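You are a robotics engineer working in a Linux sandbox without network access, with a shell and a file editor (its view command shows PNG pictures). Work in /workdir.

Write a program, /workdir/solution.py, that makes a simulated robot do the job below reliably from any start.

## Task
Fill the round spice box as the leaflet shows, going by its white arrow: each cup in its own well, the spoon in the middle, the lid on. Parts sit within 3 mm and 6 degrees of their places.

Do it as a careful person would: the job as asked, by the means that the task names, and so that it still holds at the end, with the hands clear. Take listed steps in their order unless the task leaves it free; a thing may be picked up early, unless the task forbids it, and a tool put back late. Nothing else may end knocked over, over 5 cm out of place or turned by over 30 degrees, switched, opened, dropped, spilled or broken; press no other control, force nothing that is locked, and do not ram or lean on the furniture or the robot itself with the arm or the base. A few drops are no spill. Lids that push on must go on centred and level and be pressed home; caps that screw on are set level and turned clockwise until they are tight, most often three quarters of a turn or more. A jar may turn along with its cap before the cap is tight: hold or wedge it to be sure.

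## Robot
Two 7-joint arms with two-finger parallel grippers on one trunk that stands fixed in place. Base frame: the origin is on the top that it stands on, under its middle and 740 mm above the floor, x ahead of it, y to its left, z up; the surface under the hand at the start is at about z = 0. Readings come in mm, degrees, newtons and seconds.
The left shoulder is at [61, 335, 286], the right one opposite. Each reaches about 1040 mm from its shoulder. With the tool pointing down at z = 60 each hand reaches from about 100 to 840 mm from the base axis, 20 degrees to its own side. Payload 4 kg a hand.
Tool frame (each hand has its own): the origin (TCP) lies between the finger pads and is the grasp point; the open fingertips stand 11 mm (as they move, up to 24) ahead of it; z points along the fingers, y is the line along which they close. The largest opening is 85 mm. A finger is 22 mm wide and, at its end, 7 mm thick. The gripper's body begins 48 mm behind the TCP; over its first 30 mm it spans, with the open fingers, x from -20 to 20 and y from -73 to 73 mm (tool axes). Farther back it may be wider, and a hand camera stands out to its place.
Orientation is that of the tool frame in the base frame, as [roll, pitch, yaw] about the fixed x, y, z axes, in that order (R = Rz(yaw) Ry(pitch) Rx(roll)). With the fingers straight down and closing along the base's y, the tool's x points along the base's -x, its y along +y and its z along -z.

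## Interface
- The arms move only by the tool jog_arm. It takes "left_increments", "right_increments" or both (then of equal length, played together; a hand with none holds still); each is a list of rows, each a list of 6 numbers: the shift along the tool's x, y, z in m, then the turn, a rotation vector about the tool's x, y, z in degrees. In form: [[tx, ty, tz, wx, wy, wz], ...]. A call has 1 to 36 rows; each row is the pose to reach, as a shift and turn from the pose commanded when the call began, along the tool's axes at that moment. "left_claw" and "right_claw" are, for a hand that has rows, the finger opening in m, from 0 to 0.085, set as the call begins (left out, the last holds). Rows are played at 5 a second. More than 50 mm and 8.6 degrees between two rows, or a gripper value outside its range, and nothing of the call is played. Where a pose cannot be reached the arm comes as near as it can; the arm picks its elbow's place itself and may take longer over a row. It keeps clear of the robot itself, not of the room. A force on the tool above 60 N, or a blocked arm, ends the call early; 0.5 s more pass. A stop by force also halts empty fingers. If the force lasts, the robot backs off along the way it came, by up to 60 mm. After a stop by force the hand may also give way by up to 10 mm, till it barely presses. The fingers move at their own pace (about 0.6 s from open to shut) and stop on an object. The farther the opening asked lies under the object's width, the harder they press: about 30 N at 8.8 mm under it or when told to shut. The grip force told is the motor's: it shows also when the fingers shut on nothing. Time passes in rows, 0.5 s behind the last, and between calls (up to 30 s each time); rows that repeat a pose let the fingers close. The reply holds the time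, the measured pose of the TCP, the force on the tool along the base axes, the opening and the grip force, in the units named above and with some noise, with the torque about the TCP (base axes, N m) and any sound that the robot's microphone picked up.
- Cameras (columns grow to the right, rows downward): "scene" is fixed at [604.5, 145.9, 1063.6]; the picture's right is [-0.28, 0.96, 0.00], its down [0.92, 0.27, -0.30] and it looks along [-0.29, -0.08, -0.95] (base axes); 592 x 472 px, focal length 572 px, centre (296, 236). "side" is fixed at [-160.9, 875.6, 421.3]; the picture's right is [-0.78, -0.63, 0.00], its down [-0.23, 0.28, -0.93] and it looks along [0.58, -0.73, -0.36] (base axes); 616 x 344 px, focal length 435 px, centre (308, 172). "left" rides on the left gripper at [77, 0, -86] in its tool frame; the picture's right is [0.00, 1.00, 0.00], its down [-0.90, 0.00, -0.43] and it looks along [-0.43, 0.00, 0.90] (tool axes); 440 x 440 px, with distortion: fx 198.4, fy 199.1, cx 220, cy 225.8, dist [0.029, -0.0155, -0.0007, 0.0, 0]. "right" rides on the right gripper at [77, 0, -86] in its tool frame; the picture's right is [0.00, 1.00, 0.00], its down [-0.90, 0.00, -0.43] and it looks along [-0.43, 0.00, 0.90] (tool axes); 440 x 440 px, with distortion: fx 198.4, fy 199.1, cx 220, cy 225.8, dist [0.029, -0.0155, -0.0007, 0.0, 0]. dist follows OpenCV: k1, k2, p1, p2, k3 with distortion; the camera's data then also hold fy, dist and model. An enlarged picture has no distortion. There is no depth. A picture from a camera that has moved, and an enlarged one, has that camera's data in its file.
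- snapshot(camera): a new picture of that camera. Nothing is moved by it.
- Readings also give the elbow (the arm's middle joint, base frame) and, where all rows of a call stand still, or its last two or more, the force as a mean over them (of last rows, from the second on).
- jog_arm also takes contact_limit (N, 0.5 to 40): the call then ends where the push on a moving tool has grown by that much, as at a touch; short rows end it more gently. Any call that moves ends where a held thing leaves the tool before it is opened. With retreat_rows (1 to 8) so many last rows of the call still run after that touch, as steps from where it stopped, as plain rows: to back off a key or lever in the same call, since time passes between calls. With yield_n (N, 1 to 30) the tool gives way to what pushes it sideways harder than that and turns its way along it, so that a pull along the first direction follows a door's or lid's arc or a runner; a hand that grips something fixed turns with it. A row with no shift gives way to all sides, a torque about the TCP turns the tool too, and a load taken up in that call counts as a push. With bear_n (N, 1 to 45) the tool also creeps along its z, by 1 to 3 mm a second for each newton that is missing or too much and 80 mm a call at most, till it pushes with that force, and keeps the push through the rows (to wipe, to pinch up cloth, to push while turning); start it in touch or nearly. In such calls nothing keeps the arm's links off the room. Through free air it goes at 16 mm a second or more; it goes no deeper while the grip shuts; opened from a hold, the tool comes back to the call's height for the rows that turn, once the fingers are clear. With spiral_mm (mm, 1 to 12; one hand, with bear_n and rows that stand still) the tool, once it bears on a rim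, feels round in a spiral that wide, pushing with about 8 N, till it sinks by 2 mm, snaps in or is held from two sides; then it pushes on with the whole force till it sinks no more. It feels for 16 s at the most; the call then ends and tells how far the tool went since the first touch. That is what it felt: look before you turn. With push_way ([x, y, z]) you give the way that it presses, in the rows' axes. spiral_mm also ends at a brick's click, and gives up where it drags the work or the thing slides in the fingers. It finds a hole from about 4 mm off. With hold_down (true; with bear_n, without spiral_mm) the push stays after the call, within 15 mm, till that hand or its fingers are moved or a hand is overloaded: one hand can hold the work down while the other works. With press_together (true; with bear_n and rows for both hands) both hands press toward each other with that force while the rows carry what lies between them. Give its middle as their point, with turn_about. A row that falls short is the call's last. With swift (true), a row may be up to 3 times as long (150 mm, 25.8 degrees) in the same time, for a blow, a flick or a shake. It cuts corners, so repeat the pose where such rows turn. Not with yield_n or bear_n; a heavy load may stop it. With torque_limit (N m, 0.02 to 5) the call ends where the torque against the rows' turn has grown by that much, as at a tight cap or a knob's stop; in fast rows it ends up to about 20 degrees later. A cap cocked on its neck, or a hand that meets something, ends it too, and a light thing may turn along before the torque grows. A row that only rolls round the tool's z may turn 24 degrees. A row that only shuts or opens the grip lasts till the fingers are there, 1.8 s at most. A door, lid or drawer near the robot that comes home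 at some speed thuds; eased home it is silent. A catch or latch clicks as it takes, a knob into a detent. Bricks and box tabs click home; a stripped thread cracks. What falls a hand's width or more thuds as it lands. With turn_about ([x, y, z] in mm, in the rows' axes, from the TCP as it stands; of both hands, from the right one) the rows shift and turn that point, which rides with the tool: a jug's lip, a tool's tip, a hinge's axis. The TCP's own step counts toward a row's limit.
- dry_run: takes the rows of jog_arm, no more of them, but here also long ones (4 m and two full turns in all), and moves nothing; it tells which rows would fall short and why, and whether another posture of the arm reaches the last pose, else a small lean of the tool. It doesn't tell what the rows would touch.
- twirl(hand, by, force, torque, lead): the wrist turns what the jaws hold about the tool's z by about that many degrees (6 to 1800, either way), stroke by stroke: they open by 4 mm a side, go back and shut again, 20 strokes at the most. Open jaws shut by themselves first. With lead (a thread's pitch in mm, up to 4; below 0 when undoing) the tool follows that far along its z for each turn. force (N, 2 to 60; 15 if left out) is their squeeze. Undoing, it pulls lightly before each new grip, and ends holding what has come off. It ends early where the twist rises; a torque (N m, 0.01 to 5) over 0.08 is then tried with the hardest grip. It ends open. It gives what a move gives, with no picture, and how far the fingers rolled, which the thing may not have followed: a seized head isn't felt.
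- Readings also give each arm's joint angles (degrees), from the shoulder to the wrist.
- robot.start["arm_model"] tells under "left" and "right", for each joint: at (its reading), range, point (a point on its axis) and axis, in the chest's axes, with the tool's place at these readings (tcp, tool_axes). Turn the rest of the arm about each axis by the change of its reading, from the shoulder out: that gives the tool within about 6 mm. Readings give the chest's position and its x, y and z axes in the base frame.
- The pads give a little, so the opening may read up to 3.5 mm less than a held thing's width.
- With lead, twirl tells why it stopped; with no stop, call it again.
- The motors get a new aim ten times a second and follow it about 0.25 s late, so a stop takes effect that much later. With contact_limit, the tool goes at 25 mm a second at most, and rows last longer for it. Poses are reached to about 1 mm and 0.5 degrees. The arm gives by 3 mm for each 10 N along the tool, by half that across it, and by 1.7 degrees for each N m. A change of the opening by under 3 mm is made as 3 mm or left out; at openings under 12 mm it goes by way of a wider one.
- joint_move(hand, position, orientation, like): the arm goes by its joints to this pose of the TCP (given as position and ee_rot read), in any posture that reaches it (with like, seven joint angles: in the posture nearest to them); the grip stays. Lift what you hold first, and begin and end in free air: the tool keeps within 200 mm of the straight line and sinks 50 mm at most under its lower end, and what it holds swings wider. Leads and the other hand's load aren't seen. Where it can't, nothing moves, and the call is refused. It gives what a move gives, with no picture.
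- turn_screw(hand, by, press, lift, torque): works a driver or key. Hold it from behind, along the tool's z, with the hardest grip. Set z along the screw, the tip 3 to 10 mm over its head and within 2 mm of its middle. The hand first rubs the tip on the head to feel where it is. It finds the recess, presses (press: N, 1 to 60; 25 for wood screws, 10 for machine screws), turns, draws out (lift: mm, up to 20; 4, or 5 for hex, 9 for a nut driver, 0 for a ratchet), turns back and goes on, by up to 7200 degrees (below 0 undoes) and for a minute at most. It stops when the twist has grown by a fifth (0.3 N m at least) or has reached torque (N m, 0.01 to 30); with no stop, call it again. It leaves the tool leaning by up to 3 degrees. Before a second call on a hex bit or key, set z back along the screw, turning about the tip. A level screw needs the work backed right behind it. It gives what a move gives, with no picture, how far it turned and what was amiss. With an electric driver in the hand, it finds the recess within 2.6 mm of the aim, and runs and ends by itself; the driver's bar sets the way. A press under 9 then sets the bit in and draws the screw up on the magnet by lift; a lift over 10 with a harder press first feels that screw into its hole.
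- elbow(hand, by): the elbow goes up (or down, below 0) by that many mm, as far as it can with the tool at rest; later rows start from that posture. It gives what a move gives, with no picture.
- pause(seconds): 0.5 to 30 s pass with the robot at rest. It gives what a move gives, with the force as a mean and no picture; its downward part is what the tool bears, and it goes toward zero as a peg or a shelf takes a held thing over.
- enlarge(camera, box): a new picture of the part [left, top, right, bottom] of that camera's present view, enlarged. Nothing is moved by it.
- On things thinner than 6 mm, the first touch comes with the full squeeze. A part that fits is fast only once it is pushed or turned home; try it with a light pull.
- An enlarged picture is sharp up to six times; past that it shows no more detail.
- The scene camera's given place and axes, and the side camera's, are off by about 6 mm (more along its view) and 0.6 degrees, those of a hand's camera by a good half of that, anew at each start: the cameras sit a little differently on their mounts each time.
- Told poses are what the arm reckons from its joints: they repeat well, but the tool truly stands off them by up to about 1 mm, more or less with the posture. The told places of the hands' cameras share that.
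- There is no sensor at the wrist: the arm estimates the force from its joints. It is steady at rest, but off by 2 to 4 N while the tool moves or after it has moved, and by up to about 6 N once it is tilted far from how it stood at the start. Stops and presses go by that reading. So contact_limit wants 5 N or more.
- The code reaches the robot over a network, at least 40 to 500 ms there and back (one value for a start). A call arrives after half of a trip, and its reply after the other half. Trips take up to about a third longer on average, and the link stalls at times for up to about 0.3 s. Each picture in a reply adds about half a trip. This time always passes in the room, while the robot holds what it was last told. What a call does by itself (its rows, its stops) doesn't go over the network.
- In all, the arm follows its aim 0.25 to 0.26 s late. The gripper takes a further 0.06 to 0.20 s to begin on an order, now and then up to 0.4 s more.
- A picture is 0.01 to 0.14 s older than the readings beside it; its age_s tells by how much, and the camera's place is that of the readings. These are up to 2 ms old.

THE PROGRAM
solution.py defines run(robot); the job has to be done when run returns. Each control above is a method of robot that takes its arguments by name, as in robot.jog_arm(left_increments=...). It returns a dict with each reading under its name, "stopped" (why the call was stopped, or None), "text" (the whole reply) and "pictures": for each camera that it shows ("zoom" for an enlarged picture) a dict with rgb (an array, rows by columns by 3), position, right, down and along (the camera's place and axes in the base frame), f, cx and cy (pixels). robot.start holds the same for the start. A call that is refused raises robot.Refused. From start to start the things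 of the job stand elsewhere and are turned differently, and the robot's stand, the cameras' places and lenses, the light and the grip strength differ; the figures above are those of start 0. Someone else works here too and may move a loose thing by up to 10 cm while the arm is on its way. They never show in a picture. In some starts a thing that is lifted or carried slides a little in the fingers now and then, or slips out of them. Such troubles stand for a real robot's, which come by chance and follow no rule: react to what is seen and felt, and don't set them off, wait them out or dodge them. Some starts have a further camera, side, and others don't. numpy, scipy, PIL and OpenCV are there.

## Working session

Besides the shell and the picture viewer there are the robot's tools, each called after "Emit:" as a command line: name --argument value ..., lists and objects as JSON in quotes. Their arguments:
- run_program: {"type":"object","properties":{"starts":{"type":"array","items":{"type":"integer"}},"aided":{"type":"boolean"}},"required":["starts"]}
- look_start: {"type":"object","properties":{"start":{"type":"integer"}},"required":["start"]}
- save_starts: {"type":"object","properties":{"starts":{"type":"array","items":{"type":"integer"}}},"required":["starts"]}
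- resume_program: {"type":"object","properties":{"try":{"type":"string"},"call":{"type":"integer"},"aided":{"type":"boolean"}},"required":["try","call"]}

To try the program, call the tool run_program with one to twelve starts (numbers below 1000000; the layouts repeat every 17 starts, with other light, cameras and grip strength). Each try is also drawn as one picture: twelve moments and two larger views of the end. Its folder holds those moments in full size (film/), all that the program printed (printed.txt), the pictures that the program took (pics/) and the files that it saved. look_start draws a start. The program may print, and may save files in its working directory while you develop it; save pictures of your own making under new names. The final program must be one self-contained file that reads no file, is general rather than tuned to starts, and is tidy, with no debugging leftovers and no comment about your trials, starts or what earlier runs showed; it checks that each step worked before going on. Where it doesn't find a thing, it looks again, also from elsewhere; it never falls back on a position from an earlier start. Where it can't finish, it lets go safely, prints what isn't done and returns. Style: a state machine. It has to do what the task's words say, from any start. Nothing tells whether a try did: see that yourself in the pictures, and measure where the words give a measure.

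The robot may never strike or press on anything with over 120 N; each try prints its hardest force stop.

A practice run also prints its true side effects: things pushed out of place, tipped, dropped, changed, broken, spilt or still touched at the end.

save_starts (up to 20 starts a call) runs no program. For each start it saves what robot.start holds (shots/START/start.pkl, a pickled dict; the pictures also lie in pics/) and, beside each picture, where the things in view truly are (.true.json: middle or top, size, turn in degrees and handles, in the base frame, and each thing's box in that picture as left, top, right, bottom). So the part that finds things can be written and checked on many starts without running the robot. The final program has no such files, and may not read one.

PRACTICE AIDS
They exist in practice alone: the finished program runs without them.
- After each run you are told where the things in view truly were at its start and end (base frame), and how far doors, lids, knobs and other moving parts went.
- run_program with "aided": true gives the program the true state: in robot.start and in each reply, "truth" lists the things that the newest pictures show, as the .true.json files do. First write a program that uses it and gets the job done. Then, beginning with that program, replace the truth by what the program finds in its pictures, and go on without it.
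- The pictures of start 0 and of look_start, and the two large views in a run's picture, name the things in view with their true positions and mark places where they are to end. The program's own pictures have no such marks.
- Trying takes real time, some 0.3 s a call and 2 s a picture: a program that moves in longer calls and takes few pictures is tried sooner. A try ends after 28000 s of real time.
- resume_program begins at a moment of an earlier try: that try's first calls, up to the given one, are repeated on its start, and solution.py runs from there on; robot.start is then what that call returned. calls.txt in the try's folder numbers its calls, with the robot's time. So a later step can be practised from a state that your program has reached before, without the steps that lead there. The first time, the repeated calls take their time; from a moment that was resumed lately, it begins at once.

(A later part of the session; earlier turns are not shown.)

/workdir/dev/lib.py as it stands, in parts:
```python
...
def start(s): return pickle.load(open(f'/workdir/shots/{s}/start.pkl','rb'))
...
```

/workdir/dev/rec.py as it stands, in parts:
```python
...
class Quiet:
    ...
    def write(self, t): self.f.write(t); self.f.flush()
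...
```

```bash
cd /workdir; rm -rf src_v5; cp -r src src_v5; cat > dev/wrap.py <<'EOF'
import tokenize, io, sys, glob, ast
W=120
def wrap_file(text):
    changed=True; skip=set()
    while changed:
        changed=False
        lines=text.split('\n')
        toks=list(tokenize.generate_tokens(io.StringIO(text).readline))
        stack=[]; cands={}
        for i,t in enumerate(toks):
            if t.type==tokenize.OP and t.string in ')]}': stack.pop()
            prev=toks[i-1]
            if stack and prev.end[0]==t.start[0] and t.type not in (tokenize.NL,tokenize.COMMENT) and t.start[1]>prev.end[1]:
                pr=None
                if t.string=='for': pr=0
                elif prev.string==',': pr=1
                elif t.string in('if',): pr=0.5
                elif t.string in('or','and','else'): pr=1.5
                elif t.string in('+','-','&','|') : pr=2
                elif t.string in('*','/') : pr=3
                # no breaks in the targets of a comprehension
                j=i-1
                while j>0 and (toks[j].type==tokenize.NAME and toks[j].string not in('for','lambda','in') or toks[j].string==','): j-=1
                if toks[j].string in('for','lambda') and prev.string==',': pr=None
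                if pr is not None: cands.setdefault(t.start[0],[]).append((len(stack),pr,t.start[1],stack[-1]))
            if t.type==tokenize.OP and t.string in '([{': stack.append(t.end[1])
        for n,l in enumerate(lines,1):
            if len(l)>W and l not in skip:
                ok=[(d*3+pr+0.06*max(0,col0-45)+ (3 if c-col0<12 else 0)+(1.5 if len(l)-c<10 else 0)-0.002*c,c,col0) for d,pr,c,col0 in cands.get(n,[]) if c-1<=W and col0+len(l)-c<=W and c-col0>6]
                if not ok: skip.add(l); continue
                _,c,col0=min(ok)
                lines[n-1:n]=[l[:c].rstrip(),' '*col0+l[c:]]
                text='\n'.join(lines); changed=True; break
    return text
if __name__=='__main__':
  for f in sorted(glob.glob('/workdir/src/*.py')):
    s=open(f).read(); w=wrap_file(s); assert ast.dump(ast.parse(s))==ast.dump(ast.parse(w)); open(f,'w').write(w)
EOF
python dev/wrap.py; diff -U0 -r src_v5 src | grep -E '^\+' | cut -c2- | grep -v '^++'
```

```text
        q5, q6 = bearing(rest[..., 2]
                         * np.asarray(flip)[..., None]), flip * np.degrees(np.arccos(np.clip(rest[..., 2, 2], -1, 1)))
                     + [(0, side * (half + 22 + k * (36 - half)), tip - 47 - k * (39 + tip), 16)
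                        for k in (0.3, 0.65, 1)])
MAST_BALLS = [np.array(balls, float)
              for balls in ([(0, 0, 45, 50), (0, 0, 60, 50)], [(-95, 0, 104, 30), (45, 0, 104, 30)],
CUP_BY_ENDS = replace(CUP, height=2 * CUP_RADIUS, width=CUP_HEIGHT, opening=46, release=44, overlap=11,
                      leans=(0, 15, -15, 30, -30, 45, -45),
                      round=False, makeshift=True, sequel=CUP,
                      balls=placed(CUP.balls, np.array([0, CUP_HEIGHT / 2, CUP_RADIUS]), turn((1, 0, 0), 90)))
SPOON_TO_TURN = replace(SPOON, release=56, carry_height=95, leans=(62, 52), makeshift=True, rest_height=30.0,
                        rest_lean=-50.0)
SPOON_BY_ENDS = [replace(SPOON, width=80, opening=85, release=85, overlap=9, leans=(0,), grip_x=x, makeshift=True,
                         rest_height=9.0,
        return replace(part, foot=at_height(part.foot, {0: 0, 90: CUP_RADIUS, 180: CUP_HEIGHT}[pitch]),
                       pitch=pitch) if part.pitch else part
        tcp = self.foot + self.axes @ self.kind.grip(lean) - (finger_tip(self.kind.width)
                                                              - 8) * tool_axes(yaws, leans)[..., 2]
            return [column(self.foot, LID_RADIUS + 2, self.foot[2] + LID_SKIRT),
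                    column(self.foot, KNOB_RADIUS + 2, top)]
        return [block(at_height(self.foot, 0), turn_z(self.yaw), (42, 8, top)),
                column(self.foot + self.axes @ BOWL, BOWL_RADIUS + 1, top)]
        own = (length(outer[..., -15:, None, :3] - upper[..., :3]) - outer[..., -15:, None, 3]
               - upper[..., 3]).min((-1, -2))
            return self.arm_cost(steps, width) - ends[ends < BLOCKED].sum() + 0.02 * np.abs(np.diff(corners,
                                                                                                    axis=1)).sum((1, 2))
        pairs = pairs[np.unique(np.linspace(0, 1, 130) ** 2.5 * (len(pairs) - 1) // 1
                                + np.arange(130)).astype(int) % len(pairs)]
        ground = hazard(np.stack([*np.meshgrid(middle[0] + ticks, middle[1] + ticks, indexing="ij"),
                                  np.zeros((len(ticks),) * 2)], -1))
            way = np.column_stack([nodes[path],
                                   corners[0, 2:] + np.outer(gone / gone[-1], (corners[-1] - corners[0])[2:])])
                total = totals[0] + self.carry_cost(joints[None], way[None], part,
                                                    part.kind.carry_height - goal.foot[2], 48)[0]
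            inner = replace(goal, foot=at_height(goal.foot, part.kind.carry_height),
                            yaw=goal.yaw + swing).grasps(end[3:4] + swing, end[4])[0]
        costs = length(ways[:, 1] - start) + self.carry_cost(np.array([joints] * len(ways)), ways, part,
                                                             part.kind.carry_height - goal.foot[2])
        return Pick(part, lean, joints[k], hovers[k], grasps[k], bool(way[k]), crowded[k],
                    cost) if cost < BLOCKED else None
    return np.column_stack([points, normals, np.broadcast_to(change, points.shape), np.full(len(points), sort),
                            tangents])
    ridge = 3 * (ndimage.gaussian_filter1d(signal, 1.5, mode="nearest")
                 - ndimage.gaussian_filter1d(signal, 4.0, mode="nearest"))
    return np.any([(distance_to(obstacle, samples) < 0).any(1) for obstacle in (*view.blocking, *obstacles)]
                  + [~view.shows(points)], axis=0)
    fits = [fit_body([view], shape, origin, axes, np.array([20, 20, 10, 1, 1, 6]), (14, 10, 7, 5, 3, 2), obstacles)
            for view in views]
    shares = [fit_body([view], shape, *pose(values), np.array([1, 1, 1, 0, 0, 1]), (1.5,), obstacles)[2]
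              for view in views]
            fixed.append(outline(*circle(RIM_RADIUS, 16, WELL_FLOOR + CUP_HEIGHT, WELL_RING * heading(angle)),
                                 BRIGHTER, LINE))
    return np.concatenate([outline(points, normals, BRIGHTER),
                           outline(*circle(CUP_RADIUS, 48, CUP_HEIGHT), (0.5, 0.5, 0.5), EITHER_STEP)])
    pieces += [(CUP_RADIUS * heading(middle + side * half) + heights, UP + 0 * heights,
                (half > 0) + 0 * heights[:, 0] > 0) for side in (-1, 1)]
        return np.concatenate([rows, outline(*circle(radius, 36, centre=at_height(BOWL, floor)), (0.5, 0.5, 0.5),
                                             EITHER_STEP)])
                           outline(*circle(109.6, 60, 36.3), (-1.2, 2.4, -0.9)),
                           knob[knob[:, 3:6] @ heading(bearing(eye)) < 0.1]])
    return bare_cup_shape if part.toppled else {WHITE: white_cup_shape, "spoon": spoon_shape,
                                                "lid": lid_shape}.get(part.name, cup_shape)
    rows = outline(*polygon([(-half, 0), (half, 0), (half, SHEET_HEIGHT), (-half, SHEET_HEIGHT)], 8, 0.0, inset=6),
                   (-1, 0, 0))
        x, y = np.meshgrid(np.arange(low[0], high[0] + 2 * cell, cell), np.arange(low[1], high[1] + 2 * cell, cell),
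                           indexing="ij")
    return np.array([cv2.warpAffine(values, np.float32([[1, 0, y], [0, 1, x]]), values.shape[1::-1])
                     for x, y, _ in shifts])
        white = likeness(view.colours(spots, view.tones), (0.55, 0.17, 0.1),
                         (0.45, 0.12, 0.15)).mean(-1) * view.shows(spots, 15).all(-1)
            guesses.append((at_height(centre, 0),
                            turn_z(yaws[ndimage.gaussian_filter1d(white.max(0), 2, mode="wrap").argmax()])))
    contrast = np.max([np.abs(all_round(tones, radius) - inside) @ np.float32([1, 2, 2]) for radius in (22, 24.5, 27)],
                      0)
        tan = likeness(view.colours(bowl + lanes @ transposed(turn_z(yaws))[:, None], view.tones), HANDLE,
                       (0.45, 0.12, 0.15)).mean(-1)
        results.append((1.2 * np.sqrt(value * max(handle.max(), 0)),
                        Part("spoon", SPOON, bowl - turn_z(yaw) @ BOWL, yaw)))
            foot, axes, share = fit_body([view], shape_of(part), part.foot, turn_z(part.yaw),
                                         np.array([6, 6, 2, 0, 0, 6]), (6, 4, 3, 2))
        tilts = [np.eye(3)] + [turn(heading(yaw), tilt) for tilt in part.kind.tilts
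                               for yaw in np.arange(0.0, 360.0, 45.0)]
        guesses = [(part.top + rise * ray - part.kind.height * (tilt @ part.axes)[:, 2], tilt @ part.axes)
                   for tilt in tilts for rise in (-12, 0, 14)]
    fits = [fit_body(views, shape_of(part), *guess, sigmas, (9, 6, 4, 3, 2)[not tipped:], obstacles)
            for guess in guesses]
    foot, axes, share = fit_body(views, shape_of(part), *max(fits, key=lambda fit: fit[2])[:2], sigmas,
                                 (4, 3, 2, 1.5, 1), obstacles)
        return fit_body([view], shape_of(part), foot, axes, np.array([3, 0.7, 4, 1, 6, 1]), (6, 4, 3, 2, 1.5, 1),
                        frame=frame)
    slides = [(shift, 0, 0, 0, tip, 0) for shift in (0, 5, -5)
              for tip in (0, 7, -7) if shift or tip] + [(0, 0, -4, 0, 0, 0)]
        slopes = blur * np.stack(np.gradient(cv2.GaussianBlur(np.log(view.image.mean(-1) + 12), (0, 0), blur))[::-1],
                                 -1)
            self.maps.append(cv2.GaussianBlur(cv2.dilate(clarity, np.ones((int(4 * blur) | 1,) * 2, np.uint8)), (0, 0),
                                              1.3 * blur))
        offsets = (heading(angles)
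                   * np.array([17, 21, 25, 29])[:, None])[..., :2] / self.view.grain(middles)[:, None, None, None]
        scores[np.ix_(np.abs(np.array(tilts)[..., 2] @ tilts[tilt][:, 2]) > 0.85,
                      length(middles - middles[index]) < 14)] = 0
    poses = np.concatenate([np.column_stack([spots + LID_RADIUS * np.sin(np.radians(pitch)) * UP,
                                             bearing(spots - box_origin),
    scores = sum(EdgeMap(view, spots.mean(0)).along(poses[:, None, :3] + rows[:, :3] @ axes,
                                                    rows[:, 10:] @ axes).mean(1) for view in views)
        return np.mean([view.colours(points, np.float32(likeness(tones_of(view.image) - table_tone, tone, spread)))
                        for view in views], 0)
    up, down = (fit_body(views, bowl_shape(*bowl), spoon.foot, spoon.axes, np.array([2, 2, 3, 4, 4, 3]),
                         (2, 1.5, 1, 1))[2]
             if (view.position - part.top) @ part.axes[:, 2] > 0.2 * length(view.position - part.top)
             and not hidden(view, face, obstacles).all()]
    paper = np.array([(x, y, 0) for x in (-200, -97, 50, 192) for y in (10, 30, 112)]
                     + [(-200, 150, 0), (-105, 235, 0), (0, 235, 0)])
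    origin, axes, share = fit_body([view], panel_shape, origin, axes, np.array([20, 20, 8, 0, 0, 0]),
                                   (20, 12, 8, 5, 3, 2), frame=axes)
        return Survey(picture, hand.camera.mount if hand else np.zeros(6), hand.gripper()
                      if hand else (), bodies + MAST_BALLS)
        return hand + [links[i:i + 2]
                       for i in range(len(links) - 1)] + [np.array([(*self.arm.base[:2], z, 46) for z in (46, 230)])]
        return View(self.rig.call("enlarge", camera=self.name, box=window)["pictures"]["zoom"], self.camera.mount,
                    self.gripper())
        return Part(name, CUP, origin + WELL_RING * heading(yaw + WELL_ANGLES[self.wells.index(name)])
                    + WELL_FLOOR * UP)
        for foot, radius in [(part.foot, 150 if part.kind is LID else 70)
                             for part in self.loose.values()] + ([(self.box[0], 160)] if self.box else []):
        found = [TABLE, *MAST, *self.neighbours(but)] + [wall((x, y, 0), offset)
                                                         for x, y, offset in self.edges() if x > -0.5]
            return found + [block(origin + SHEET_HEIGHT / 2 * axes[:, 1], axes,
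                                  (SHEET_WIDTH / 2 + 8, SHEET_HEIGHT / 2 + 5, 12))]
            corners = np.array([(x * SHEET_WIDTH / 2, y * SHEET_HEIGHT, 0) for x in np.linspace(-1, 1, 5)
                                for y in (0, 0.5, 1)])
        origin, axes, share = fit_box(view, self.filled(), *self.box, np.array([6, 6, 0.5, 0, 0, 3]),
                                      (8, 6, 4, 3, 2, 1.5),
        if not self.on_table(part.foot) or (part.name == WHITE
                                            and any(length(part.foot - foot) < 44 for foot in others)):
        return 0.65 ** (bool(in_box)
                        + sum(name == part.name and length(foot - part.foot) < 25 for name, foot in self.mirages))
            options = sorted(((score * self.credit(part), part) for score, part in found if part.name == name),
                             key=lambda o: -o[0])
            if near or (options
                        and (not known or (view.covers(known.foot) and not (known.share and name in self.scanned)))):
        return self.contents() + [obstacle for other, part in self.loose.items() if other != name
                                  for obstacle in part.obstacles()]
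        hemmed = (room(self.obstacles()[1:],
                       70) < 28) | (room(self.obstacles()[1:], 170) < 75) | ~self.on_table(points, 60)
        return self.on_table(self.cells,
                             30) & np.all([distance_to(obstacle, self.cells + 40 * UP) > 15 for obstacle in solid], 0)
            cells = self.cells[self.open_cells() & ~self.bare
                               & (length(self.cells[:, None] - done).min(1) > SCAN_RADIUS - 25)]
            doubt = openness(views, found.reversed(), self.hand.table_tone,
                             others) - openness(views, found, self.hand.table_tone, others)
        if found.share > found.kind.least_share and (part.kind is not CUP
                                                     or spice_of(views[0], found, self.hand.table_tone) == part.name):
            worth = view.shows(places, 30) * (toward[:, 2] > 0.45
                                              * length(toward)) * np.minimum(1, 1.5 / np.abs(view.grain(places))) ** 2
            self.travel_to(np.array([(*(bench.box[0] + z * UP), yaw + off, 0) for z in (150, 180)
                                     for off in (0, -15, 15, -30, 30)]))
        bench.track_box(self.hand.close_up(self.hand.position, 400), []
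                        if name == "lid" else bench.loose[name].obstacles())
        turned = [replace(place, yaw=place.yaw + swing) for place in places
                  for swing in (0, 50, -50, 100, -100) if sequel]
```

```bash
cd /workdir; awk 'length>120{print FILENAME":"FNR": "$0}' src/*.py
```

```text
src/14_plan.py:120:         A spoon that lies on its side or face down is tipped on the way, so far that it will fall over when it is let go.
src/14_plan.py:164:         """A way with the same ends that passes over less, if there is one. `hazard` rates the ground under given points."""
src/14_plan.py:191:         """A way with the same ends that brings a long part in lengthwise from one of these bearings, if there is one."""
src/14_plan.py:204:         """The best grasp at this lean, for an arm now in this posture, from which the part can be brought to its goal, or None."""
src/22_fit.py:110:     """Refines a body's pose by its edges; also gives the share found of its visible outline, which needs `least` points."""
src/22_fit.py:128:     """From several views of the box: the hand camera's mount, the box's pose, and the least share of it that a view confirms."""
src/24_find.py:108:     """The pose of the box near a guess, turned by some wells if that fits clearly better, and the share of its outline found."""
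src/24_find.py:117:     """The pose of the box and the share of its outline that was found, or None. A known pose is kept unless another is clearly better."""
src/24_find.py:216:     """A part as close views show it near where it is thought to be. With `tipped` it is sought at other tilts and heights too."""
src/24_find.py:347:     """A fallen spoon, marked as askew if close views show its outline badly, or as face down if its bowl's floor is on top."""
src/24_find.py:355:     """How much the top end of a cup looks like its spice (toward 1) or like bare steel (toward -1); 0 if it is not seen."""
src/50_bench.py:46:         """The table's outline as rows of outward normal and offset. It takes in the room round the things as they were laid out."""
src/50_bench.py:64:         """All that an arm has to keep clear of. Beyond the table's edges, except behind the robot, there may be walls."""
src/50_bench.py:111:             if not self.box or length((found[0] - self.box[0])[:2]) > (7 if hand else 45) or length(found[1] - self.box[1]).max() > 0.1:
src/50_bench.py:230:         """Where to scan for a fallen part: first where it fell, then the nearest ground that is neither bare nor scanned."""
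src/60_job.py:83:         costs = (costs + np.zeros(len(poses)))[index] + crowded + 0.1 * np.abs(joints - self.hand.joints).sum(-1) + 0.2 * np.abs(joints[:, 2])
src/60_job.py:108:         """The part as the hand's camera measures it, from a second side too unless it stands as thought; None if it is not there."""
src/60_job.py:131:         """The best grasp from which a part can be put in its place, or else set down for a new grasp; None if there is none."""
src/60_job.py:153:         A cup is kept over bare ground where it can be. The spoon crosses the ring over a cup, as it could jam between two.
src/60_job.py:265:         A fallen part with little room round it is first lifted out in any way that serves, though less readily each time.
src/60_job.py:354:         """Lowers the part till it rests. If it stops short it is lifted and aligned again; the second time, grasped anew."""
src/60_job.py:370:         """Shifts the spoon to the middle of its slot. Resting there it has a known height, so one view tells its place well."""
```

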